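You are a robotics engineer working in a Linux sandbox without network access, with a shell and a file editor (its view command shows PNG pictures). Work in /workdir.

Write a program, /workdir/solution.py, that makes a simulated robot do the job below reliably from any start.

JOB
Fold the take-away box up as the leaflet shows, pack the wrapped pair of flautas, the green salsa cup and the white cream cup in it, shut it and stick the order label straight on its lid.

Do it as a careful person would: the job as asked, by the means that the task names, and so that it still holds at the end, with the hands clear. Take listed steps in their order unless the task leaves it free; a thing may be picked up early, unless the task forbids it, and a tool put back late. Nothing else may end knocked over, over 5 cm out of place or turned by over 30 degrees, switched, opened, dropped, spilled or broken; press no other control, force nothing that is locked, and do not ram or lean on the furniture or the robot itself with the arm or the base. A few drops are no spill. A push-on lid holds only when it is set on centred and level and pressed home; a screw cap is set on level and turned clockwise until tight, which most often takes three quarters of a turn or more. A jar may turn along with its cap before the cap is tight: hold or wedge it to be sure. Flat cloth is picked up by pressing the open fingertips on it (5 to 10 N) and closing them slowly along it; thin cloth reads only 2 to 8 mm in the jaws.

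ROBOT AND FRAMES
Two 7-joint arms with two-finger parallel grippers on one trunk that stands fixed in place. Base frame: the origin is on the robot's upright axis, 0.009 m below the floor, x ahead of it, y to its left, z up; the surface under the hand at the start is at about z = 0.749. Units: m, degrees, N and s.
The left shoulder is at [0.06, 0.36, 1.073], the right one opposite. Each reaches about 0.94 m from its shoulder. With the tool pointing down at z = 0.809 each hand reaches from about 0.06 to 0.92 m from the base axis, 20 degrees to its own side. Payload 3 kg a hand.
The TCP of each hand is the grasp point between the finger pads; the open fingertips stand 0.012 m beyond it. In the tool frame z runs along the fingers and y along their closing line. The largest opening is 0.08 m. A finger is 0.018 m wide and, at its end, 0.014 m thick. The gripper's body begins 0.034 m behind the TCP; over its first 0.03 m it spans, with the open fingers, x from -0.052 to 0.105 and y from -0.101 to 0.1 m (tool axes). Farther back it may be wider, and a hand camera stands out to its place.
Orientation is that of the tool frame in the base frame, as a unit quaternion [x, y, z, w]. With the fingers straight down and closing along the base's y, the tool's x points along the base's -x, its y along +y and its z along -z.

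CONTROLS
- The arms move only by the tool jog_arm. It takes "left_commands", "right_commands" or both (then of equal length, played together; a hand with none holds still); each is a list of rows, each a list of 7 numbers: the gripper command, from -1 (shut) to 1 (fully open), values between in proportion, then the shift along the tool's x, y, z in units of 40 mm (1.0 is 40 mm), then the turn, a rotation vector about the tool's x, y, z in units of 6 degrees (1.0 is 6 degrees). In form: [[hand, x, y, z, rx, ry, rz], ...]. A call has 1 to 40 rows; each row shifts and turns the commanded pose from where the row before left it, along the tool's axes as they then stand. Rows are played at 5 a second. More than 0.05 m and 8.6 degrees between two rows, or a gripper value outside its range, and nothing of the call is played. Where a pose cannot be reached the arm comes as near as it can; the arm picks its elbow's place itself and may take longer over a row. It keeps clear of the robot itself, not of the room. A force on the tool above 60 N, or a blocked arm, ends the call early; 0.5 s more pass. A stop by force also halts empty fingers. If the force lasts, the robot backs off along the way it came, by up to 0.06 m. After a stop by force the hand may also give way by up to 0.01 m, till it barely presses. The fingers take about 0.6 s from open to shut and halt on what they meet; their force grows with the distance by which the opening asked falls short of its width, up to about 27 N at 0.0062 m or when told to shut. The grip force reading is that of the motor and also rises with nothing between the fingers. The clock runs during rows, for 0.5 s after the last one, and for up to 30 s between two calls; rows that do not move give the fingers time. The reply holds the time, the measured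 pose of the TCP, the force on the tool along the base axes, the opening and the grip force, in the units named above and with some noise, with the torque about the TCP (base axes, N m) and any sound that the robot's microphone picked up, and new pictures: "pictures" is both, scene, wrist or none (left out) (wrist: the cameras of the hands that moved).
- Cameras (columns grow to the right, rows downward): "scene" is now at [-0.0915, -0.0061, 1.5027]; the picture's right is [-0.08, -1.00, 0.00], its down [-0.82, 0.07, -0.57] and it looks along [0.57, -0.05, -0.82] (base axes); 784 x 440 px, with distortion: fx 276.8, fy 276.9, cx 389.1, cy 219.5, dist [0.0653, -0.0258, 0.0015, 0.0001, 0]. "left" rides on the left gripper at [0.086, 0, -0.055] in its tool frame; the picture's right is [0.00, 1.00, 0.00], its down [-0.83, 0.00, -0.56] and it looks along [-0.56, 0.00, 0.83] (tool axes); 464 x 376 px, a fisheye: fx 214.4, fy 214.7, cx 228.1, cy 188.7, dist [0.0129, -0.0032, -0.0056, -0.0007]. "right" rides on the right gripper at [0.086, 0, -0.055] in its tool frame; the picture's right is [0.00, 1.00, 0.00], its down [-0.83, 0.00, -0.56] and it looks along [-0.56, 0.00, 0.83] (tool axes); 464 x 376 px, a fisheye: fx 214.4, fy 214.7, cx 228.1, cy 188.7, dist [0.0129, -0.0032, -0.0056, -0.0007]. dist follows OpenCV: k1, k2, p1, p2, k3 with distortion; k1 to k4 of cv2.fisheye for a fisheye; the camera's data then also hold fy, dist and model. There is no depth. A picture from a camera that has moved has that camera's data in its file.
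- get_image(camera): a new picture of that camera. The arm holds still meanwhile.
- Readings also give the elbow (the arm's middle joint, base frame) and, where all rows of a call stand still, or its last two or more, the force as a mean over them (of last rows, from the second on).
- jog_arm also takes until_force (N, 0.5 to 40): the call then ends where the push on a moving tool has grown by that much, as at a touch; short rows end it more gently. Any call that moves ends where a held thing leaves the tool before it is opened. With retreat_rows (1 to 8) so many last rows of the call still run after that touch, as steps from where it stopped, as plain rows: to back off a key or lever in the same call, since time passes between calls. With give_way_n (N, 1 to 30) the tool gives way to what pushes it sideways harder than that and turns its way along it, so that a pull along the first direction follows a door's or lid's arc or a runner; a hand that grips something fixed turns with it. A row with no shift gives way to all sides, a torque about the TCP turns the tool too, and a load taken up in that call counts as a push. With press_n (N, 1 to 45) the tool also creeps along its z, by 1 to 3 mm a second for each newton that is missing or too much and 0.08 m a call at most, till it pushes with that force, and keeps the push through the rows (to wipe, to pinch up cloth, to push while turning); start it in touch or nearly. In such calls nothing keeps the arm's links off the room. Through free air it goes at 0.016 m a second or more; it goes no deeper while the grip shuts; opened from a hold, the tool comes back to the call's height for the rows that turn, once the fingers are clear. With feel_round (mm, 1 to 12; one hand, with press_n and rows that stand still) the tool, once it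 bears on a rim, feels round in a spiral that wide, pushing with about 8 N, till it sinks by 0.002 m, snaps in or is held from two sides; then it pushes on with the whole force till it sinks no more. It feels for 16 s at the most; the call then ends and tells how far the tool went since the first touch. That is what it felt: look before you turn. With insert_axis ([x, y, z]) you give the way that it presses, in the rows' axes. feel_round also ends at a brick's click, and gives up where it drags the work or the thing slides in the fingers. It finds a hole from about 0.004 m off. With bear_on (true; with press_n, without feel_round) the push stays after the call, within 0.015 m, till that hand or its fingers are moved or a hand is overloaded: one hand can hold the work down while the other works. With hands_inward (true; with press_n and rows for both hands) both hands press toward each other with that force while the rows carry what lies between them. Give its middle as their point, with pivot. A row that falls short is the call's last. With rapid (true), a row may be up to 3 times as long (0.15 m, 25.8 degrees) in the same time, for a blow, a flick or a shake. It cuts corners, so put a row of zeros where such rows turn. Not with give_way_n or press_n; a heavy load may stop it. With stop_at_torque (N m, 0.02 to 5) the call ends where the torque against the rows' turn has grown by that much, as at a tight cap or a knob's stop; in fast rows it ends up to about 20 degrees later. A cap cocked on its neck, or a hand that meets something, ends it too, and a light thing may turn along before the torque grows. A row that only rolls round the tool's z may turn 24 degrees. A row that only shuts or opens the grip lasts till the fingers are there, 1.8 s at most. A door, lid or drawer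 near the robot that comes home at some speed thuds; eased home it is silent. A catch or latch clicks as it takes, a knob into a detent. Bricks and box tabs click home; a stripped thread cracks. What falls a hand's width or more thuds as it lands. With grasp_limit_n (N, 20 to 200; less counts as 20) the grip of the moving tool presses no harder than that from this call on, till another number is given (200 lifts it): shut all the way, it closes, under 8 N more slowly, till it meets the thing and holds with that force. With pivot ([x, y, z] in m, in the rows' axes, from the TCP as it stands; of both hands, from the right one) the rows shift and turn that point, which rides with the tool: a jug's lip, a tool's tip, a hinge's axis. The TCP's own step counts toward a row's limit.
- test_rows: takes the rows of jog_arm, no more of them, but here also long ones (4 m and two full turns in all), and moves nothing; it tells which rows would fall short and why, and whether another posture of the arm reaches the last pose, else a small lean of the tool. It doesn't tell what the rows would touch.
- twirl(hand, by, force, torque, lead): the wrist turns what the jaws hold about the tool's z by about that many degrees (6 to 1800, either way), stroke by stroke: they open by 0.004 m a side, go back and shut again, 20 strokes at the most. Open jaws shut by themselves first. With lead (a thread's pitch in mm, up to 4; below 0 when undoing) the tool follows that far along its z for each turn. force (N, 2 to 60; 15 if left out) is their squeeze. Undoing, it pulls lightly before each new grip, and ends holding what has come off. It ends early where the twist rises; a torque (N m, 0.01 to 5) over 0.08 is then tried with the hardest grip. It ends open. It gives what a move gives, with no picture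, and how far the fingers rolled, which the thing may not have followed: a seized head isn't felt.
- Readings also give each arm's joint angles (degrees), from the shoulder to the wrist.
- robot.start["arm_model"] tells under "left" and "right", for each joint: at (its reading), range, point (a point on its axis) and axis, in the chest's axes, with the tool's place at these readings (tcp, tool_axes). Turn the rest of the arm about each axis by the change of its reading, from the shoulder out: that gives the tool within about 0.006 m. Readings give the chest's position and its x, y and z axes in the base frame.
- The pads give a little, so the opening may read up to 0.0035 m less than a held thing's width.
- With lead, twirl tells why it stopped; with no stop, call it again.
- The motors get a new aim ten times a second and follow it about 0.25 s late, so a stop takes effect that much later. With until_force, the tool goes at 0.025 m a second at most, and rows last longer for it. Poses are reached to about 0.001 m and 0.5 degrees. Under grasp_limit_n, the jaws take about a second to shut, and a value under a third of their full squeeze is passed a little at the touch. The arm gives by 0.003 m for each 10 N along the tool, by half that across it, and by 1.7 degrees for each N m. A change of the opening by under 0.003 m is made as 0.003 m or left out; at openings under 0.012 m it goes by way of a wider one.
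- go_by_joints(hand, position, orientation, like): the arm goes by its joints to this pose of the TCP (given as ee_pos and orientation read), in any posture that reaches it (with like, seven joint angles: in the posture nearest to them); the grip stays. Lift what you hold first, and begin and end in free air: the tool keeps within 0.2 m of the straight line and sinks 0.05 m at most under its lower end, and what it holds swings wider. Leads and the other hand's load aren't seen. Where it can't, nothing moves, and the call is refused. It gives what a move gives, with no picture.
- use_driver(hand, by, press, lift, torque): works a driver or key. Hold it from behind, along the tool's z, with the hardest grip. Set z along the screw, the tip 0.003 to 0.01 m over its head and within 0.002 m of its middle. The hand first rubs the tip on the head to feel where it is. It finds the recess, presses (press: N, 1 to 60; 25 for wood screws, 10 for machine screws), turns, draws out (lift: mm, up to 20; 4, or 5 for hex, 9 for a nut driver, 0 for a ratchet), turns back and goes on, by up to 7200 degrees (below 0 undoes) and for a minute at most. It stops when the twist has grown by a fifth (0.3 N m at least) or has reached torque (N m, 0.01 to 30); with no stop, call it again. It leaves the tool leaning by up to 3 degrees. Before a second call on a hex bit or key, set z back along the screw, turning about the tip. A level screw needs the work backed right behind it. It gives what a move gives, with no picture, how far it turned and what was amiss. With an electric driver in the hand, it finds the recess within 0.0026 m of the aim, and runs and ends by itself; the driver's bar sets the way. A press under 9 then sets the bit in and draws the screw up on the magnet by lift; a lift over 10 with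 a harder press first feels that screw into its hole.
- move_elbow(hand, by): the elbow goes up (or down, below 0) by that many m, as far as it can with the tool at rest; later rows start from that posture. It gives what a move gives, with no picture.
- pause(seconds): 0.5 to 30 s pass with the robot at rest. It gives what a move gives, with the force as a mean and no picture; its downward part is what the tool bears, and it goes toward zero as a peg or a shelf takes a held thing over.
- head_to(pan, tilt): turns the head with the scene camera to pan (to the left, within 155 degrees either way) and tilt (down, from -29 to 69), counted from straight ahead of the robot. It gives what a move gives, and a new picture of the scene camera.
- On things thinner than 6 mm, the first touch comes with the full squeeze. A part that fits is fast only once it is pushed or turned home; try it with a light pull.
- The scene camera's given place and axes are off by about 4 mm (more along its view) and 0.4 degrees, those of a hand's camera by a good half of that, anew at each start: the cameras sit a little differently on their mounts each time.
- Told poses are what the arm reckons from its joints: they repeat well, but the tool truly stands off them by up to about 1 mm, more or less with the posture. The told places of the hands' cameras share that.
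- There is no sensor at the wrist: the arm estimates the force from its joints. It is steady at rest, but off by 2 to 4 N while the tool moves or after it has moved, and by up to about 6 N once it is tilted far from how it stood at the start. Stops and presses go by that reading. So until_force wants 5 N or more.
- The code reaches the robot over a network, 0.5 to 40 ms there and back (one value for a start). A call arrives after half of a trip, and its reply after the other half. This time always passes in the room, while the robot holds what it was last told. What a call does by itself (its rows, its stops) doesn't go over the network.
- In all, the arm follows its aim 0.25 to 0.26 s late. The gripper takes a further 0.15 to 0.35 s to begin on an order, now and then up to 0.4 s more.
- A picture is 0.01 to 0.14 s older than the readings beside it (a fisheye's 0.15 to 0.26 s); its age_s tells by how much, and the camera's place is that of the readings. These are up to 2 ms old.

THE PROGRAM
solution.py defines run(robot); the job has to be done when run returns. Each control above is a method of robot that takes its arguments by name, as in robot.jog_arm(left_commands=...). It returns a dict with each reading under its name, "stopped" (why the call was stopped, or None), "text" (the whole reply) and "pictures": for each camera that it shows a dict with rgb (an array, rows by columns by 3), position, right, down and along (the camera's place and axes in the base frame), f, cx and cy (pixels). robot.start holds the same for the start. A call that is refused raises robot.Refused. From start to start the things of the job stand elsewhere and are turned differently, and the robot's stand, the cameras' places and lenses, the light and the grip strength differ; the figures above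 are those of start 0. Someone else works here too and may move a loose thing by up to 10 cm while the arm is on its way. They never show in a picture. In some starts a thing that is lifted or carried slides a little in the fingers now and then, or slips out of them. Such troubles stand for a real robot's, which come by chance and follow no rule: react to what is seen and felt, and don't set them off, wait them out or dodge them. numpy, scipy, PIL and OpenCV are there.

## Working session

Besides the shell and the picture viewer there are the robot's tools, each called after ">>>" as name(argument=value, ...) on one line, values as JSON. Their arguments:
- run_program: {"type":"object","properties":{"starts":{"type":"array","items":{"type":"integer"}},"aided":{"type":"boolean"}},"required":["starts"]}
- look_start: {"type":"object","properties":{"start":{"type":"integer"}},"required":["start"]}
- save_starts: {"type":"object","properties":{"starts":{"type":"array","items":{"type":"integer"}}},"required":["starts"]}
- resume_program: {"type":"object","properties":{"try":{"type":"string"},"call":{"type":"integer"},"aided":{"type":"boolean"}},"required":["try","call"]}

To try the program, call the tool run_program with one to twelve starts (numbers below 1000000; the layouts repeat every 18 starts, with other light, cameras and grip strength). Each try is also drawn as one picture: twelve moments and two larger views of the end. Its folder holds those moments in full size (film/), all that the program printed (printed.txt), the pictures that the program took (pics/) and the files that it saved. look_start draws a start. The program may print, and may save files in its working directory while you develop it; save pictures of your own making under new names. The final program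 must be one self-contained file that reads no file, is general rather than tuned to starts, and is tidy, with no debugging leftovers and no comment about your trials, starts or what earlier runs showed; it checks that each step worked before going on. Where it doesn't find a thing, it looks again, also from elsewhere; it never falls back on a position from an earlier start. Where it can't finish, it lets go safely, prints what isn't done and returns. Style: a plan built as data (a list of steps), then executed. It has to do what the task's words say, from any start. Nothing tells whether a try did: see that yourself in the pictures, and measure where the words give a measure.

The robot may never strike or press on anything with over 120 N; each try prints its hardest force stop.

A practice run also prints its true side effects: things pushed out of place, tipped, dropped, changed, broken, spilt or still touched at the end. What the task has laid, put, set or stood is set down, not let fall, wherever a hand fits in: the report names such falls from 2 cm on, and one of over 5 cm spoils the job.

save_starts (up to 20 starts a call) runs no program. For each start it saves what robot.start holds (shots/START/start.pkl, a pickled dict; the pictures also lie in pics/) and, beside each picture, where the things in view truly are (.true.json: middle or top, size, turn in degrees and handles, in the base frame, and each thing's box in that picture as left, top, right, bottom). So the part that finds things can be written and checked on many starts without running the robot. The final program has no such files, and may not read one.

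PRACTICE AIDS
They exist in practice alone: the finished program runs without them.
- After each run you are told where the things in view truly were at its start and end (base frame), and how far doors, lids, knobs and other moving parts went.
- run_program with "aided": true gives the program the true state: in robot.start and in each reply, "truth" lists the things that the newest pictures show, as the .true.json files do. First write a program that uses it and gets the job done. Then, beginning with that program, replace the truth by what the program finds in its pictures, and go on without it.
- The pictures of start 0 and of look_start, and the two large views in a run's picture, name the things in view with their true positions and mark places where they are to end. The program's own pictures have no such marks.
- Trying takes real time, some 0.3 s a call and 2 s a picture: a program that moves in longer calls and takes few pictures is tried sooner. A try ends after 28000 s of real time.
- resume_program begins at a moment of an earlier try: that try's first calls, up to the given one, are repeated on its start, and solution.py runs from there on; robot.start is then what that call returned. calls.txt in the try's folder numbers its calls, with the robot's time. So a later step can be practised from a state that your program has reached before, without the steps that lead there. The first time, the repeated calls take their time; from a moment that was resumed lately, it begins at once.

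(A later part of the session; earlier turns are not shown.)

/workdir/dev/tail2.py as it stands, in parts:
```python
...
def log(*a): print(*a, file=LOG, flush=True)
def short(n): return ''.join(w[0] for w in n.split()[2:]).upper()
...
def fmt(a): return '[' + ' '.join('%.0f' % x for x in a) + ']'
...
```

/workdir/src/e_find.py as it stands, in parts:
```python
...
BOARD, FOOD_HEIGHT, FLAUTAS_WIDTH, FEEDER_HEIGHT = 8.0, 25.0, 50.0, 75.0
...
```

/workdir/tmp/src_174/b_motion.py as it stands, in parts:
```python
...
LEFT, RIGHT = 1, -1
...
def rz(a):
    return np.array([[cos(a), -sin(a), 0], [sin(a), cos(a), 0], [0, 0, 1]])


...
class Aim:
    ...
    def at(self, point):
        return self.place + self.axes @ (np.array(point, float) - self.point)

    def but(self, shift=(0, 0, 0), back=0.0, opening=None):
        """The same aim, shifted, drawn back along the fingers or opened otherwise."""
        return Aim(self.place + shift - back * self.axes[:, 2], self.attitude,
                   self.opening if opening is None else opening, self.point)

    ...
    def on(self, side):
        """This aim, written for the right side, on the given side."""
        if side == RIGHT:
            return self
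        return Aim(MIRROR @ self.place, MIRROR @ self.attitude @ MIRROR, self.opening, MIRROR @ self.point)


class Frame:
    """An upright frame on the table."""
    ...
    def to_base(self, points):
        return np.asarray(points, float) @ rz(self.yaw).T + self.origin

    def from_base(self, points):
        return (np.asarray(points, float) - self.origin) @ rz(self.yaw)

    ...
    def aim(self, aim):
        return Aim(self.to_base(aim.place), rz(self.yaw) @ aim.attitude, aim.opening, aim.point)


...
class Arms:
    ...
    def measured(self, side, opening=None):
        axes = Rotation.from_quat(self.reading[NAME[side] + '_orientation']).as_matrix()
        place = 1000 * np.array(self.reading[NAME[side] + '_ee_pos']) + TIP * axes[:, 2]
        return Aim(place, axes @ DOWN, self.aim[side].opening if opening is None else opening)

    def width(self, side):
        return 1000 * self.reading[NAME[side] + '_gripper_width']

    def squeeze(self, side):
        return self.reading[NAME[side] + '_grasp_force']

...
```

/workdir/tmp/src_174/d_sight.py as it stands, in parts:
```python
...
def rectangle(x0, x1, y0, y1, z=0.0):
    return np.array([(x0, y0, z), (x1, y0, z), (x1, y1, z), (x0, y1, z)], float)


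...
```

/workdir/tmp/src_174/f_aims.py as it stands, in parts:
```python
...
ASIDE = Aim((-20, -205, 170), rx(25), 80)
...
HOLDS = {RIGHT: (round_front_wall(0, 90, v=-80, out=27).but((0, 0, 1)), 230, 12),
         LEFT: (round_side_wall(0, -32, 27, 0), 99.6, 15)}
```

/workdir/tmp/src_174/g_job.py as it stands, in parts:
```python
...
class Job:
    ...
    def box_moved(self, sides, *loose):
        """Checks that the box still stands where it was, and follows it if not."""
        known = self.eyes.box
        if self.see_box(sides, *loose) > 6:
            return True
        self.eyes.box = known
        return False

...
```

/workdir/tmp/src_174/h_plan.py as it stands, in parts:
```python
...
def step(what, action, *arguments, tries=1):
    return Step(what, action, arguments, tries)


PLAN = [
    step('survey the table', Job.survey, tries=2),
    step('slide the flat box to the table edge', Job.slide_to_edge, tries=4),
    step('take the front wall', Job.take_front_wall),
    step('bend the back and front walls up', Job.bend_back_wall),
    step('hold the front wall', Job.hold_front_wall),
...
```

```bash
cd /workdir && cat tmp/exp94.py; echo ------; cat dev/build.py; echo ------; cat dev/devtail.py; echo -----; sed -n 1,120p src/f_aims.py
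```

```text
def frame_from(job, side, aim):
    m = job.arms.measured(side); a = aim.on(side)
    R = m.attitude @ a.attitude.T; yaw = np.degrees(np.arctan2(R[1, 0], R[0, 0]))
    return Frame(*(m.at(a.point) - rz(yaw) @ a.place), yaw)
def setup(job):
    job.eyes.box = frame_from(job, LEFT, round_front_wall(0, 90).but((0, 0, 4))); job.holder = LEFT; job.arms.aim[LEFT].opening = 0
    log('frame', job.eyes.box.origin, job.eyes.box.yaw, job.arms.reading['left_joint angles']); z = job.eyes.box.origin[2]
    assert abs(job.eyes.box.yaw) < 3 and abs(z - 745) < 3
    job.eyes.board = Frame(505, 377, z + BOARD, -82).to_base(rectangle(-90, 90, -95, 95)); job.eyes.label = Frame(485, -372, z + FEEDER_HEIGHT, 1); job.work_x = 450
    job.eyes.creases.update(front=90, back=60); job.see_box([RIGHT], 'back')
PLAN[3] = step('setup', setup); FIRST = 3
------
"""usage: build.py [last=N] [from=RUN:STEP] [verbose=a-b,c] [trust=box,food,label]"""
import sys,glob,base64,pickle
o=dict(a.split('=') for a in sys.argv[1:]); first=0; st=''
if 'from' in o:
    r,first=o['from'].split(':'); first=int(first); d=sorted(glob.glob('/workdir/runs/'+r+'*'))[0]; b=open(d+'/state%02d.pkl'%first,'rb').read(); st=base64.b64encode(b).decode(); print('resume',d.split('/')[-1],'call',pickle.loads(b)[0])
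vb=[i for p in o.get('verbose','').split(',') if p for i in range(int(p.split('-')[0]),int(p.split('-')[-1])+1)]
src=''.join(open(f).read() for f in sorted(glob.glob('/workdir/src/*.py')))+open('/workdir/dev/tail2.py').read()
src+='\nFIRST, LAST, VERBOSE, TRUST, STATE = %r\n'%((first,int(o.get('last',99)),vb,o.get('trust','box,food,label').split(','),st),)
open('/workdir/solution.py','w').write(src+(open(o['exp']).read() if 'exp' in o else ''))
------

# ---- dev only
np.set_printoptions(precision=1, suppress=True, linewidth=200)
LOG = open('log.txt', 'w')
def log(*a): print(*a, file=LOG, flush=True)
def short(n): return ''.join(w[0] for w in n.split()[2:]).upper()
class Dev(Arms):
    def setup(s, x, y, z, yaw): s.F = Frame(x, y, z, yaw); s.T = {}; return s
    def mv(s, paths, **kw):
        try: r = s.move(paths, s.F, **kw)
        finally:
            known = ('stops so far', 't:', 'left_', 'right_', 'chest', 'head', 'left joints', 'right joints')
            ex = ' | '.join(l[:170] for l in s.reading['text'].split('\n') if l and not l.startswith(known)).replace('the force on the tool changed by as much as was asked; the commanded pose now lies on the row', 'TOUCH')
            o = []
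            for h, p in paths.items():
                if not p: continue
                a = s.F.aim(p[-1]); m = s.measured(h)
                o.append('%s %s d%s e%.1f w%.1f F%s' % (NAME[h][0].upper(), p[-1].place, s.F.from_base(m.at(a.point)) - p[-1].place, np.linalg.norm(turn_between(m.axes, a.axes)), s.width(h), s.force(h) @ rz(s.F.yaw)))
                print(h, list(m.place), Rotation.from_matrix(m.axes).as_quat().tolist(), list(s.reading[NAME[h] + '_joint angles']), file=open('joints.txt', 'a'))
            log('t%.0f' % s.reading['t'], ' ; '.join(o), ex)
        return r
    def L(s, *p, **kw): return s.mv({LEFT: list(p)}, **kw)
    def R(s, *p, **kw): return s.mv({RIGHT: list(p)}, **kw)
    def H(s, h, *p, **kw): return s.mv({h: list(p)}, **kw)
    def here(s, h, point=(0, 0, 0)): return s.F.from_base(s.measured(h).at(point))
    def state(s, **a):
        if type(s.robot).__name__ == 'Fake': s.robot.state(s.F, {k.replace('_', ' '): v for k, v in a.items()})
    def look(s, *cams):
        T = {}
        for c in cams or ('scene',):
            for t in s.robot.get_image(camera=c).get('truth', []): T[t['name']] = t
        s.T = T; o = []
        for t in T.values():
            if 'now' in t and abs(t['now']) > 1.5: o.append('%s=%.0f' % (short(t['name']), t['now']))
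        b = T.get('take-away box'); l = T.get('take-away box lid')
        if b and l and 'take-away box back wall' not in T:
            d = 1000 * (np.array(l['centre']) - b['centre']) @ rz(s.F.yaw + wrap(b['yaw'] + 90 - s.F.yaw, 180))
            o.append('BW*%.0f' % (np.degrees(np.arctan2(d[2], d[0] - 61.5)) - l['now'] * .487))
        for n in ('left', 'right'):
            e = T.get('take-away box %s back ear' % n)
            if b and e and not l and 'take-away box back wall' not in T and b['tilt'] < 4:
                d = 1000 * (np.array(e['centre']) - b['centre']) @ rz(s.F.yaw + wrap(b['yaw'] + 90 - s.F.yaw, 180))
                o.append('BW^%.0f' % (np.degrees(np.arctan2(d[2], d[0] - 61.5) - np.arctan2(27.5 * sin(e['now']), 30.7)))); break
        log('     ', 'box %s y%.0f t%s' % (s.F.from_base(1000 * np.array(b['centre'])), wrap(b['yaw'] + 90 - s.F.yaw, 180), b['tilt']) if b else '', ' '.join(sorted(o)))
        return T
    def ang(s, n):
        for t in s.T.values():
            if 'now' in t and short(t['name']) == n: return t['now']
def run(robot):
    try: main(robot)
    except Trouble as e: log('TROUBLE', e)

def true_frame(robot):
    th = {t['name']: t for t in robot.start['truth']}
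    b = th['take-away box']; c = np.array(b['centre'][:2]); a = b['yaw'] + 90
    for n, d in (('tuck flap', 0), ('left inner wall', 90), ('right inner wall', -90), ('lid', 0)):
        if 'take-away box ' + n in th:
            q = np.array(th['take-away box ' + n]['centre'][:2]) - c; a = wrap(np.degrees(np.arctan2(q[1], q[0])) - d); break
    return 1000 * c[0], 1000 * c[1], 1000 * b['centre'][2] - 1, a

-----


# ---------------------------------------------------------------- places for the hands
# They lie in the box frame and are written for the right hand; the left one takes them mirrored.

ASIDE = Aim((-20, -205, 170), rx(25), 80)
ON_BACK_WALL = Aim((95, -38, CARD), ry(38), 80, (-9, 0, 0))
LID_TOP = 65.5
NEAR_HOLD = (0, 45, 0)  # the lid is pushed close to the other hand, or the box would turn about it

# How far the work reaches out to a side at the height of the board or the feeder: v against u.
FLAP_SWEEP = ((-100, -80, 75, 130), (170, 252, 252, 170))
FLAT_FLAP = ((-72, -62, 62, 72), (160, 238, 238, 160))
WALL_WORK = ((-195, -25, 115, 175), (215, 330, 335, 225))
WING_WORK = ((-70, -50, 105, 125), (210, 330, 330, 210))
OVER_BOARD = ((-120, -30, 105, 140), (220, 275, 275, 220))
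PACKING = ((-150, -80, 200, 260), (110, 200, 200, 110))
SHUT_BOX = ((-80, -70, 200, 210), (100, 118, 118, 100))
LABEL_WORK = ((-130, -95, 5, 40), (210, 415, 415, 210))
WALL_GRIP = ((-110, -90, 30, 50), (110, 235, 235, 110))


def in_corner(end, z, slack=0.0):
    """The shut fingers in the blank's corner between the side flap and its back (1) or front (-1) ear."""
    return Aim((end * (75 + slack), -151 - slack, z), rx(-12) @ rz(90), 0, (-9, 0, 0))


def in_gap(z, slack=0.0):
    """The shut fingers in the blank's gap between the back ear and the wing."""
    return Aim((133.5 + 0.4 * slack, -130.5 - 1.1 * slack, z), rz(90))


def under_front_edge(rise, lean, inward=0, radius=184.5):
    """The near finger at the edge of the flat front wall, as it rises about the back crease."""
    return Aim((HALF_DEPTH - radius * cos(rise), -75, 1.3 + radius * sin(rise)),
               ry(-lean) @ rx(-inward) @ rz(90), 80, (0, 40, -10))


def round_front_wall(tilt, slope, opening=0, v=-75, out=-10):
    """The jaws round the front wall, with the floor tilted about the back crease and the wall at that slope."""
    return Aim((HALF_DEPTH - 123 * cos(tilt) - 40 * cos(slope), v, 1.3 + 123 * sin(tilt) + 40 * sin(slope)),
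               ry(slope - 90) @ rx(out) @ rz(90), opening, (0, 0, -6))


def round_side_wall(opening, u=-40, z=32, pitch=-6):
    return Aim((u, -95, z), ry(pitch), opening)


def at_ear(u, v, z, lean, opening=0, turn=0, across=0):
    """The inner edge of the fingertips, reaching in from the side."""
    return Aim((u, v, z), rz(turn) @ rx(lean) @ rz(-90), opening, (9, across, 0))


def at_side_wall(u, v, z, lean, opening=46, turn=0, roll=0):
    """The near finger's tip on the outside of the side wall."""
    return Aim((u, v, z), rz(turn) @ ry(-roll) @ rx(lean) @ rz(-90), opening, (9, -opening / 2, 0))


def on_side_wall(z):
    """The open fingers, lying across the top of the side wall."""
    return Aim((-2, -97, z), rx(62) @ rz(-90), 70, (-9, 0, -10))


def on_wall_top(z, out=0):
    """The lower edge of the nearly level fingertips, which leave the inside of the side wall free."""
    return Aim((-46, -94.5 - out, z), rx(82) @ rz(-90), 0, (-9, 0, 0))


def astride_side(v, z, lean, opening=46, u=-9):
    """The outer finger's pad, with the jaws across the side wall."""
    return Aim((u, v, z), rx(lean), opening, (0, -opening / 2, 0))


def round_side_flap(rise, bend, opening=8, depth=35):
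    """The jaws loosely round the inner wall, with the outer wall risen and the flap bent by these angles."""
    slope = rise + bend
    return astride_side(-HALF_WIDTH - WALL * cos(rise) - depth * cos(slope) - 1.3 * sin(slope),
                        1.3 + WALL * sin(rise) + depth * sin(slope) - 1.3 * cos(slope), 96 - slope, opening, -5)


def at_wing(u, v, z=106):
    return Aim((u, v, z), rx(68) @ rz(90))


def lid_point(lid, short=0.0, tuck=0.0, along=0.0, off=1.3):
    """A point so far off the card: on the lid, short of its front crease, or along the tuck flap."""
    def way(angle):
        return np.array([-sin(angle), 0, cos(angle)])

    return (62, 0, 64.3) + (119.5 - short) * way(lid) + along * way(lid + tuck) + off * way(lid + tuck - 90)


def round_tuck(lid, tuck, opening=0):
    return Aim(lid_point(lid, 0, tuck, 38, 0), ry(-lid - tuck) @ rx(12) @ rz(90), opening)


def behind_lid(lid):
    return Aim(lid_point(lid) + (0, -20, -14), ry(5), 60, (9, 0, 0))


def on_lid(lid, short, lean, opening):
    """The far finger on the outside of the lid."""
    return Aim(lid_point(lid, short) + NEAR_HOLD, ry(lean) @ rz(90), opening, (0, -opening / 2, 0))


def on_tuck(lid, tuck, along, opening, heel=0.0):
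    """The near finger on the outside of the tuck flap."""
    return Aim(lid_point(lid, 0, tuck, along) + NEAR_HOLD, ry(10) @ rz(90), opening, (0, opening / 2 + heel, 0))


def astride_lid_crease(lid, tuck, short, along=45):
    """One finger on the lid and one on the tuck flap, so that they set both angles."""
    span = lid_point(lid, 0, tuck, along) - lid_point(lid, short)
    return on_lid(lid, short, np.degrees(np.arctan2(span[2], -span[0])), np.linalg.norm(span))


def upright(u, v, z, opening, yaw=0):
    return Aim((u, v, z), rz(yaw), opening)
```

```bash
cd /workdir && cat dev/tail2.py; sed -n '132,160p' src/f_aims.py; python -c "
from PIL import Image
d='runs/174_start122/pics/'
W=Image.new('RGB',(464*3,376*2))
for i,n in enumerate(('083','098','112')): W.paste(Image.open(d+n+'_right.png'),(464*i,0))
import glob
fs=[f for f in sorted(glob.glob('runs/173_start104/pics/*_right.png')) if 75<int(f.split('/')[-1][:3])<120]; print(fs)
for i,f in enumerate(fs[:3]): W.paste(Image.open(f),(464*i,376))
W.save('tmp/v122.png')
"
```

```text
# ---- dev only
import pickle, base64, copy, traceback
np.set_printoptions(precision=1, suppress=True, linewidth=200)
LOG = open('log.txt', 'w')
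CUR = [0, '']
def log(*a): print(*a, file=LOG, flush=True)
def short(n): return ''.join(w[0] for w in n.split()[2:]).upper()
TRUE_NAME = {FLAUTAS: 'wrapped pair of flautas', SALSA: 'green salsa cup', CREAM: 'white cream cup'}
CREASE = {'front': 'FW', 'back': 'BW', 'lid': 'L', 'tuck': 'TF', **{f'{s} {p}': s[0].upper() + c for s in ('left', 'right') for p, c in
          (('front ear', 'FE'), ('back ear', 'BE'), ('wing', 'LW'), ('outer', 'OW'), ('top', 'WT'), ('inner', 'IW'))}}
class Spy:
    def __init__(s, r): s.r = r; s.n = 0; s.T = {}; s.all = {t['name']: t for t in r.start.get('truth', [])}; s.start = r.start; s.Refused = r.Refused; s.fake = type(r).__name__ == 'Fake'
    def __getattr__(s, k):
        def f(**kw):
            s.n += 1; o = getattr(s.r, k)(**kw)
            if k == 'go_by_joints': log('   by joints', kw['hand'], fmt(o[kw['hand'] + '_joint angles']), o['stopped'])
            if k == 'get_image': s.T.update({t['name']: t for t in o.get('truth', [])}); s.all.update(s.T)
            return o
        return f
def fmt(a): return '[' + ' '.join('%.0f' % x for x in a) + ']'
def true_box(T, near):
    b = T.get('take-away box'); ang = {short(t['name']): t['now'] for t in T.values() if 'now' in t}
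    F = None
    if b and b['tilt'] < 5: F = Frame(*1000 * np.array(b['centre'][:2]), near.origin[2], near.yaw + wrap(b['yaw'] + 90 - near.yaw, 180))
    for n, off in (('front wall', (-61.5, 0)), ('back wall', (61.5, 0)), ('right outer wall', (0, -98.3)), ('left outer wall', (0, 98.3))):
        t = T.get('take-away box ' + n)
        if t and not F and not b:
            yaw = near.yaw + wrap(np.degrees(np.arctan2(t['axis'][1], t['axis'][0])) - near.yaw, 90)
            F = Frame(*(1000 * np.array(t['pivot'][:2]) - rz(yaw)[:2, :2] @ off), near.origin[2], yaw)
    l = T.get('take-away box lid')
    if F and l and 'BW' not in ang:
        d = F.from_base(1000 * np.array(l['pivot'])); ang['BW'] = np.degrees(np.arctan2(d[2] - 1.3, d[0] - 61.5))
    for n in ('left', 'right'):
        e = T.get('take-away box %s back ear' % n)
        if F and e and 'BW' not in ang:
            d = F.from_base(1000 * np.array(e['centre'])); ang['BW'] = np.degrees(np.arctan2(d[2] - 1.3, d[0] - 61.5) - np.arctan2(27.5 * sin(e['now']), 30.7))
    return F, ang
def state_line(T, F):
    if F is None: return ''
    G, ang = true_box(T, F); b = T.get('take-away box'); o = []
    if b: o.append('box%s y%.0f t%s' % (fmt(F.from_base(1000 * np.array(b['centre']))), wrap(b['yaw'] + 90 - F.yaw, 180), b['tilt']))
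    elif G: o.append('box~%s y%.0f' % (fmt(F.from_base(G.origin)[:2]), G.yaw - F.yaw))
    o += sorted('%s=%.0f' % kv for kv in ang.items() if abs(kv[1]) > 1.5 and (abs(kv[1] - 90) > 1.5 or kv[0] in ('BW', 'L')))
    if 'shut' in CUR[1]: o.append('ROW=%.1f' % ang.get('ROW', 0))
    for h in 'LR':
        if h + 'WT' in ang and h + 'IW' in ang and 'lock' in CUR[1] and (h == 'L') == ('left' in CUR[1]):
            a = np.cumsum([ang.get(h + 'OW', 90), ang[h + 'WT'], ang[h + 'IW']]); o.append('tab[%.1f %.1f]' % (98.3 + cos(a) @ (63, 6.7, 62.5), 1.3 + sin(a) @ (63, 6.7, 62.5)))
    for k, n in (*TRUE_NAME.items(), ('label', 'order label')):
        t = T.get(n)
        if t and (np.abs(F.from_base(1000 * np.array(t['centre']))[1]) < 120 or t['tilt'] > 3): o.append('%s%s y%.0f t%s' % (k[:5], fmt(F.from_base(1000 * np.array(t['centre']))), wrap(t['yaw'] + 90 - F.yaw, 180), t['tilt']))
    return ' '.join(o)
def run(robot):
    spy = Spy(robot); job = Job(spy); A, E = job.arms, job.eyes; cur = CUR; looks = []
    if spy.fake: A.squeeze = lambda s: 2; globals()["need"] = lambda *a: None; E.find_held_flautas = lambda *a: 0; E.find_lid = lambda *a: 0
    move0, look0, box0, food0, label0, fitl0, gauge0 = A.move, E.look, E.find_box, E.find_food, E.find_label, E.fit_label, E.gauge
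    def move(paths, frame=BASE, **kw):
        try: return move0(paths, frame, **kw)
        finally:
            known = ('stops so far', 't:', 'left_', 'right_', 'chest', 'head', 'left joints', 'right joints')
            ex = ' | '.join(l[:200] for l in A.reading['text'].split('\n') if l and not l.startswith(known))
            ex = re.sub(r'the force on the tool changed by as much.*', 'TOUCH', ex); o = []
            for h, p in paths.items():
                a = frame.aim(p[-1]); m = A.measured(h); d = frame.from_base(m.at(a.point)) - p[-1].place; f = A.force(h) @ rz(frame.yaw)
                o.append('%s%s%s w%.1f%s%s' % (NAME[h][0].upper(), fmt(p[-1].place), ' d' + fmt(d) if np.abs(d).max() > 1.6 else '', A.width(h), ' g%.0f' % A.reading[NAME[h] + '_grasp_force'] if A.reading[NAME[h] + '_grasp_force'] > 2 and A.width(h) > 4 else '', ' F' + fmt(f) if np.abs(f).max() > 5 else ''))
                print(h, list(m.place), Rotation.from_matrix(m.axes).as_quat().tolist(), list(A.reading[NAME[h] + '_joint angles']), file=open('joints.txt', 'a'))
            st = ''
            if cur[0] in VERBOSE and not spy.fake:
                spy.T = {}; spy.get_image(camera=NAME[h]); 'shut' in CUR[1] and spy.get_image(camera='right'); st = ':: ' + ('FR' + fmt(A.force(RIGHT)) + ' ') * ('shut' in CUR[1]) + state_line(spy.T, E.box)
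            log(' t%.0f' % A.reading['t'], ' '.join(o), ex, st)
    def look(*c):
        spy.T = {}
        if spy.fake: return []
        V = look0(*c); log('   look', len(looks), *c, state_line(spy.T, E.box))
        looks.append(1); hands = {n: vars(A.measured(h, A.width(h))) for h, n in NAME.items()}
        pickle.dump(dict(step=cur[:], pics={v.camera: v.lens for v in V}, hands=hands, T=spy.T, mounts=E.mounts, box=E.box and vars(E.box), creases=E.creases), open('look%03d.pkl' % (len(looks) - 1), 'wb'))
        return V
    def find_box(V, *loose, **kw):
        if spy.fake: E.creases.update({n: E.creases.get(n, 0) for n in loose}); return 0
        old = E.box; oldc = dict(E.creases); G, ang = true_box(spy.T, old)
        try: r = box0(V, *loose, **kw)
        except Trouble as e:
            log('   SIGHT FAILED', e); r = 0
            if 'box' not in TRUST: raise
        log('   box', fmt([*E.box.origin[:2], E.box.yaw]), 'moved %.0f' % r, 'err %s' % np.r_[G.from_base(E.box.origin)[:2], E.box.yaw - G.yaw] if G else '', ' '.join('%s %.0f/%.0f' % (CREASE[n], E.creases.get(n, 0), ang.get(CREASE[n], np.nan)) for n in loose))
        if 'box' in TRUST:
            E.creases.update({n: ang.get(CREASE[n], oldc.get(n, 0)) for n in loose})
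            if not G: E.box = old; r = 0
            elif G.gap(E.box) > 2: E.box = G; r = G.gap(old)
        return r
    def thing(n, z, dy=0):
        t = spy.all.get(n); return t and Frame(*1000 * np.array(t['centre'][:2]), z, t['yaw'] + dy)
    def find_food(V, name, middle, reach, *p):
        G = thing(TRUE_NAME[name], middle[2])
        if G and name != FLAUTAS: G.yaw = 0
        if spy.fake and reach == 15: return None
        if spy.fake: return G if np.linalg.norm(G.origin - middle) < 200 else Frame(*middle, 90)
        F = food0(V, name, middle, reach, *p)
        log('   ' + name, F and fmt([*F.origin[:2], F.yaw]), 'err %s' % np.r_[(F.origin - G.origin)[:2], wrap(F.yaw - G.yaw, 180)] if F and G else '')
        return G if 'food' in TRUST and G and reach != 15 else F
    def label_by(f, z):
        def g(V, *a):
            G = thing('order label', z(*a), 90)
            if spy.fake: return G if cur[1][:3] not in ('pre', 'lay') else a[0]
            F = f(V, *a); log('   label', F and fmt([*F.origin[:2], F.yaw]), 'err %s' % np.r_[(F.origin - G.origin)[:2], wrap(F.yaw - G.yaw, 180)] if F and G else '')
            return G if 'label' in TRUST and G else F
        return g
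    def gauge(V, k):
        if not V: return
        gauge0(V, k); b = spy.all.get('take-away box')
        log('   gauge', np.r_[E.box.origin, E.box.yaw], 'err %s' % np.r_[E.box.origin - 1000 * np.array([*b['centre'][:2], b['foot_top_z'][0]]), wrap(E.box.yaw - b['yaw'] - 90, 180)] if b else '', E.mounts['left'], E.mounts['right'])
    board0 = E.find_board
    def find_board(V, middle, reach=160):
        t = spy.all.get('pink prep board'); G = t and thing('pink prep board', middle[2]).to_base(rectangle(*np.outer(t['size'][:2], (-500, 500)).ravel()))
        if spy.fake: return G
        F = board0(V, middle, reach); log('   board', F is not None and fmt(F.mean(0)), 'err %s' % np.linalg.norm(F[:, None] - G, axis=2).min(1) if t and F is not None else '')
        return G if t and 'food' in TRUST else F
    E.find_board = find_board
    held0 = E.find_held_label
    def find_held_label(V, g):
        if spy.fake: return g
        F = held0(V, g); log('   held', F and np.r_[g.from_base(F.origin)[:2], F.yaw - g.yaw]); return F
    E.find_held_label = find_held_label
    cup0 = E.measure_cup
    def measure_cup(V, F):
        if spy.fake: return 55
        D = cup0(V, F); t = spy.all.get('green salsa cup'); log('   cup D %.1f' % D, t and 1000 * t['size'][0], len(V)); return D
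    E.measure_cup = measure_cup
    A.move, E.look, E.find_box, E.find_food, E.gauge = move, look, find_box, find_food, gauge
    E.find_label, E.fit_label = label_by(label0, lambda m, *r: m[2]), label_by(fitl0, lambda f, *a: f.origin[2])
    enc = lambda o: ('F', vars(o)) if isinstance(o, Frame) else ('A', vars(o)) if isinstance(o, Aim) else {k: enc(v) for k, v in o.items()} if isinstance(o, dict) else [enc(v) for v in o] if isinstance(o, tuple) else o
    def dec(o):
        if isinstance(o, tuple) and isinstance(o[0], str): x = object.__new__({'F': Frame, 'A': Aim}[o[0]]); vars(x).update(o[1]); return x
        return {k: dec(v) for k, v in o.items()} if isinstance(o, dict) else tuple(map(dec, o)) if isinstance(o, list) else o
    parts = lambda: [{k: enc(v) for k, v in vars(o).items() if not callable(v) and k not in ('robot', 'arms', 'eyes', 'reading', 'gauge_views')} for o in (job, A, E)]
    if STATE:
        spy.n, S = pickle.loads(base64.b64decode(STATE))
        for o, s in zip((job, A, E), S): vars(o).update(dec(s))
    for i, P in list(enumerate(PLAN))[FIRST:LAST + 1]:
        cur[:] = i, P.what; log('== %d %s @%d' % (i, P.what, spy.n)); pickle.dump((spy.n, parts()), open('state%02d.pkl' % i, 'wb'))
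        def action(*a):
            try: P.action(*a)
            except Exception as e:
                log('TROUBLE', e if isinstance(e, Trouble) else traceback.format_exc()); look('left', 'right'); raise
        try: ok = perform(job, P._replace(action=action))
        except Exception: ok = False
        if not ok: log('GAVE UP'); perform(job, step('let go', Job.give_up, tries=2)); return
        if i == 0: log('   edge', job.edge.origin, job.edge.yaw)
    log('END', state_line(spy.all, E.box))
def round_label(place, dip=0, roll=0, opening=0):
    """The jaws above and below the label's near right corner, coming from the right."""
    return Aim(place, ry(roll) @ rx(90 - dip), opening)


# The way astride the lid's crease: till the wings are in, over the front wall, and while the tuck flap goes in behind it.
LOWERING = ((12, 106, 48), (22, 106, 57), (34, 106, 64), (42, 106, 66))
BENDING = ((48, 113, 66), (54, 118, 66))
TUCKING = ((60, 118, 66, 45), (65, 117, 66, 41), (70, 113, 66, 33))
BESIDE_LID = Aim((70, -150, 215), rx(20) @ rz(90), 80)
OVER_LID = upright(70, -40, 200, 80, 180)
CLEAR_OF_SIDE = {RIGHT: (astride_side(-175, 130, 45), at_side_wall(0, -215, 130, 38, 80)),
                 LEFT: (astride_side(-250, 125, 25),)}
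# For the side being folded: the other hand's grip, and the edge and angle by which it tilts the box.
HOLDS = {RIGHT: (round_front_wall(0, 90, v=-80, out=27).but((0, 0, 1)), 230, 12),
         LEFT: (round_side_wall(0, -32, 27, 0), 99.6, 15)}
['runs/173_start104/pics/081_right.png', 'runs/173_start104/pics/096_right.png', 'runs/173_start104/pics/110_right.png']
```

View /workdir/tmp/v122.png

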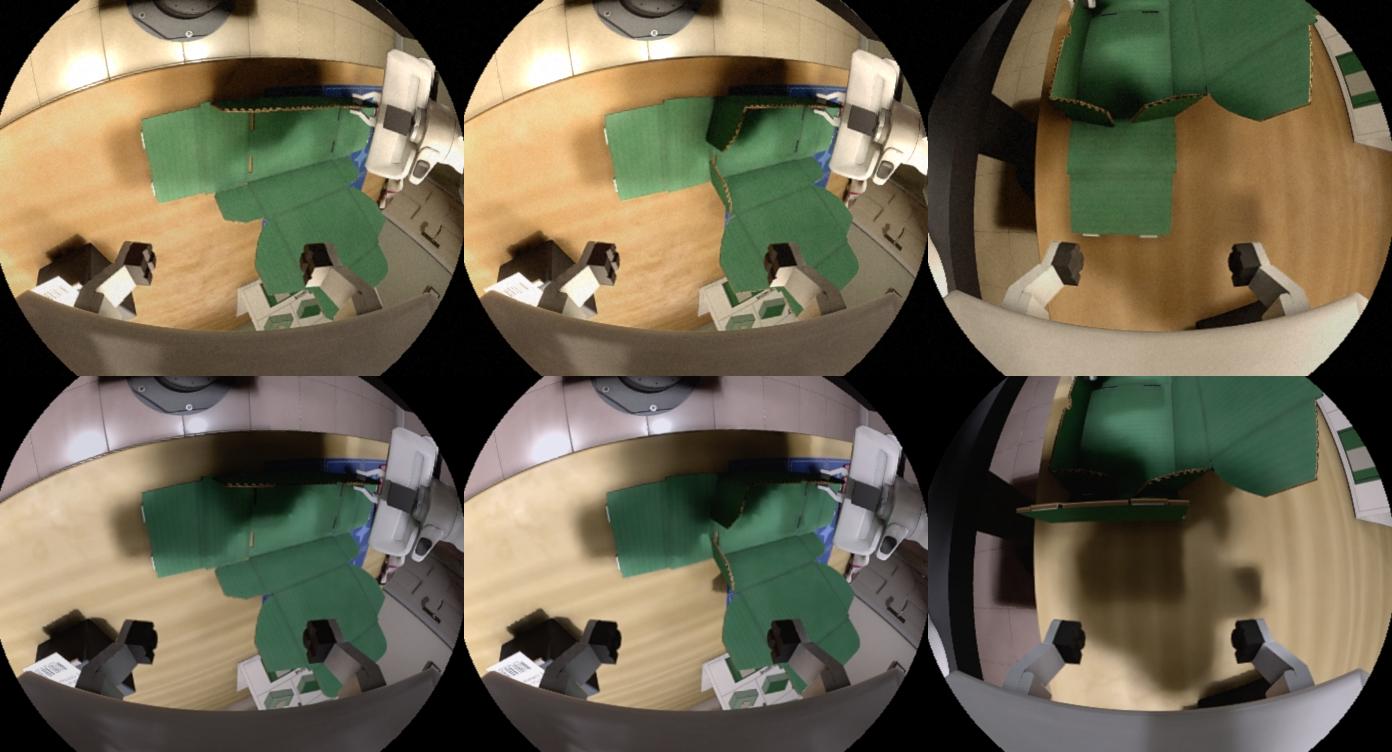

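```bash
cd /workdir && cat > tmp/exp122.py <<'EOF'

def frame_from(job, side, aim):
    m = job.arms.measured(side); a = aim.on(side)
    R = m.attitude @ a.attitude.T; yaw = np.degrees(np.arctan2(R[1, 0], R[0, 0]))
    return Frame(*(m.at(a.point) - rz(yaw) @ a.place), yaw)
def setup(job):
    job.eyes.box = frame_from(job, RIGHT, ASIDE); job.holder = LEFT; job.arms.aim[LEFT].opening = 0
    log('frame', job.eyes.box.origin, job.eyes.box.yaw, 'left frame', vars(frame_from(job, LEFT, HOLDS[RIGHT][0].but((0, 0, -1)))), job.arms.width(LEFT), job.arms.squeeze(LEFT)); z = job.eyes.box.origin[2]
    job.eyes.board = Frame(447, 317, z + BOARD, -78).to_base(rectangle(-90, 90, -95, 95)); job.eyes.label = Frame(583, -401, z + FEEDER_HEIGHT, 15); job.work_x = job.eyes.box.origin[0]
    job.eyes.creases.update({'front': 90, 'back': 60, 'right front ear': 75, 'right back ear': 75}); job.box_moved([RIGHT], 'back')
PLAN[5] = step('setup', setup); FIRST = 5
_state_line = state_line
def state_line(T, F):
    return _state_line(T, F) + ' ' + ' '.join(short(n) + fmt(F.from_base(1000 * np.array(t['centre']))) for n, t in T.items() if n.endswith('inner wall'))
EOF
python dev/build.py last=6 verbose=6 trust= exp=tmp/exp122.py
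```

```text
(no output)
```

>>> resume_program(try="174_start122", call=79, aided=true)

```text
start 122: the program ran to its end; ended at 151 s after 31 calls; force stops 0; side effects: none; picture: runs/175_start122/film.png
truly, at the start (base frame, m): take-away box middle [0.506, -0.002, 0.741], turned -96.0 degrees; wrapped pair of flautas middle [0.502, 0.328, 0.76], turned -78.0 degrees; take-away box inside top [0.509, -0.003, 0.743], turned -96.0 degrees; green salsa cup middle [0.4, 0.346, 0.76], turned -78.0 degrees; white cream cup middle [0.415, 0.272, 0.76], turned -78.0 degrees; order label middle [0.583, -0.401, 0.815], turned -75.0 degrees; take-away box right back ear middle [0.583, -0.134, 0.741], turned to 0.0 degrees (shut 90.0, open 0.0); take-away box right outer wall middle [0.491, -0.131, 0.741], turned to 0.0 degrees (shut 90.0, open 0.0); pink prep board middle [0.447, 0.317, 0.743], turned -78.0 degrees; take-away box right wall top middle [0.487, -0.166, 0.741], turned to 0.0 degrees (shut 90.0, open 0.0); take-away box right inner wall middle [0.483, -0.2, 0.741], turned to 0.0 degrees (shut 90.0, open 0.0); take-away box back wall middle [0.598, -0.013, 0.741], turned to -0.0 degrees (shut 90.0, open 0.0); take-away box left inner wall middle [0.528, 0.196, 0.741], turned to 0.0 degrees (shut 90.0, open 0.0); take-away box right lid wing middle [0.677, -0.133, 0.741], turned to 0.0 degrees (shut 90.0, open 0.0); take-away box right front ear middle [0.401, -0.113, 0.741], turned to -0.0 degrees (shut 90.0, open 0.0); take-away box left wall top middle [0.524, 0.162, 0.741], turned to 0.0 degrees (shut 90.0, open 0.0)
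truly, at the end (base frame, m): take-away box middle [0.475, -0.017, 0.741], turned -94.0 degrees; wrapped pair of flautas middle [0.502, 0.328, 0.76], turned -78.0 degrees; take-away box inside top [0.479, -0.018, 0.743], turned -94.0 degrees; green salsa cup middle [0.4, 0.346, 0.76], turned -78.0 degrees; white cream cup middle [0.415, 0.272, 0.76], turned -78.0 degrees; order label middle [0.583, -0.401, 0.815], turned -75.0 degrees; take-away box left front ear middle [0.402, 0.11, 0.765], turned to 0.0 degrees (shut 90.0, open 0.0); take-away box front wall middle [0.394, -0.012, 0.766], turned to 51.6 degrees (shut 90.0, open 0.0); take-away box right lid wing middle [0.581, -0.135, 0.854], turned to 0.1 degrees (shut 90.0, open 0.0); take-away box right inner wall middle [0.462, -0.216, 0.742], turned to -0.1 degrees (shut 90.0, open 0.0); take-away box left outer wall middle [0.483, 0.112, 0.741], turned to 0.4 degrees (shut 90.0, open 0.0); take-away box left wall top middle [0.485, 0.147, 0.742], turned to 1.0 degrees (shut 90.0, open 0.0); take-away box right wall top middle [0.464, -0.182, 0.742], turned to 0.0 degrees (shut 90.0, open 0.0); take-away box right back ear middle [0.518, -0.124, 0.779], turned to 71.4 degrees (shut 90.0, open 0.0); take-away box left inner wall middle [0.487, 0.181, 0.743], turned to 1.1 degrees (shut 90.0, open 0.0); take-away box left lid wing middle [0.595, 0.086, 0.854], turned to 0.0 degrees (shut 90.0, open 0.0)
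truly, parts that move: take-away box right back ear turns from 90 (shut) to 0 (open) degrees: 0 at the start, 0 to 130.3 on the way, 71.4 at the end; take-away box right outer wall turns from 90 (shut) to 0 (open) degrees: 0 at the start, 0 to 1 on the way, 0.6 at the end; take-away box right wall top turns from 90 (shut) to 0 (open) degrees: 0 at the start, -0.2 to 0.1 on the way, 0 at the end; take-away box right inner wall turns from 90 (shut) to 0 (open) degrees: 0 at the start, -0.1 to 0 on the way, -0.1 at the end; take-away box back wall turns from 90 (shut) to 0 (open) degrees: -0 at the start, -0 to 135.1 on the way, 65 at the end; take-away box left inner wall turns from 90 (shut) to 0 (open) degrees: 0 at the start, 0 to 1.1 on the way, 1.1 at the end; take-away box right lid wing turns from 90 (shut) to 0 (open) degrees: 0 at the start, 0 to 0.1 on the way, 0.1 at the end; take-away box right front ear turns from 90 (shut) to 0 (open) degrees: -0 at the start, -0 to 136.8 on the way, 75.4 at the end
Trying to raise the right side: the side wall does not stay up
```

```bash
cd /workdir && cat runs/175_start122/log.txt
```

```text
== 5 setup @0
frame [449.5 -14.9 739.5] 1.3673595194503338 left frame {'origin': array([449.9, -15.9, 739.9]), 'yaw': 0.7617439644870949} 2.9 43.2
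   look 0 right box[1 3 1] y-0 t0 BW=68 RFE=76 LIW[2 202 1] RIW[-0 -196 2]
   box [451 -16 1] moved 2 err [ 1.4 -3.6  0.2] BW 67/68
== 6 raise the right side @2
 t124 L[-60 88 67] w2.7  :: box[-1 14 16] y-0 t14 BW=65 FW=75 RFE=76 LIW[1 213 19] RIW[-3 -185 16]
 t125 R[-9 -238 83] w46.1  :: box[-1 14 16] y-0 t14 FW=75 RFE=76 RIW[-3 -185 16] LIW[1 213 19]
 t128 R[-5 -168 125] w46.1  :: box[-1 14 16] y-0 t14 FW=75 RBE=71 RFE=76 RIW[-3 -185 16] LIW[1 213 19]
 t129 R[-5 -168 125] w8.0  :: box[-1 14 16] y-0 t14 FW=75 RBE=71 RFE=76 RIW[-3 -185 16] LIW[1 213 19]
 t130 R[-5 -165 71] w8.0 L[-60 77 36] d[1 -0 2] w2.9 F[-3 1 6]  :: box[2 1 3] y-0 t1 BW=66 RBE=71 RFE=75 RIW[-0 -198 1]
 t133 R[-5 -98 99] w8.0  :: box[2 1 2] y-0 t0 BW=64 RBE=71 RFE=75 LIW[3 200 6]
 t135 R[-9 -100 100] w46.1  :: box[2 1 2] y-0 t0 BW=67 RBE=71 RFE=75 LIW[3 200 6]
 t137 R[-9 -60 82] w46.1  :: box[2 1 2] y-0 t0 BW=65 RBE=71 RFE=75 
 t142 R[0 -215 130] w80.1  :: box[2 1 2] y-0 t0 BW=67 RBE=71 LIW[2 200 5] RIW[1 -198 2]
   look 1 right box[2 1 2] y-0 t0 BW=67 RBE=71 LIW[2 200 5] RIW[1 -198 2]
   box [453 -17 -0] moved 5 err [ 1.5 -2.8 -1.4] BW 69/67 ROW 18/nan RWT 18/0
TROUBLE the side wall does not stay up
   look 2 left right box[2 1 2] y-0 t0 BW=67 RBE=71 LIW[2 200 5] RIW[1 -198 2]
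GAVE UP
 t147 L[387 61 776] w22.8 R[455 -230 870] w80.1  :: box[25 -3 1] y-5 t0 BW=66 FW=52 RBE=71 RIW[8 -201 2] LIW[42 195 3]
 t149 L[387 83 890] w22.8  :: box[25 -3 1] y-5 t0 BW=66 FW=52 RBE=71 RFE=75 RIW[8 -201 2]
 t151 R[455 -261 909] w80.1  :: box[25 -3 1] y-5 t0 BW=66 FW=52 RBE=71 RIW[8 -201 2] LIW[42 195 3]
```

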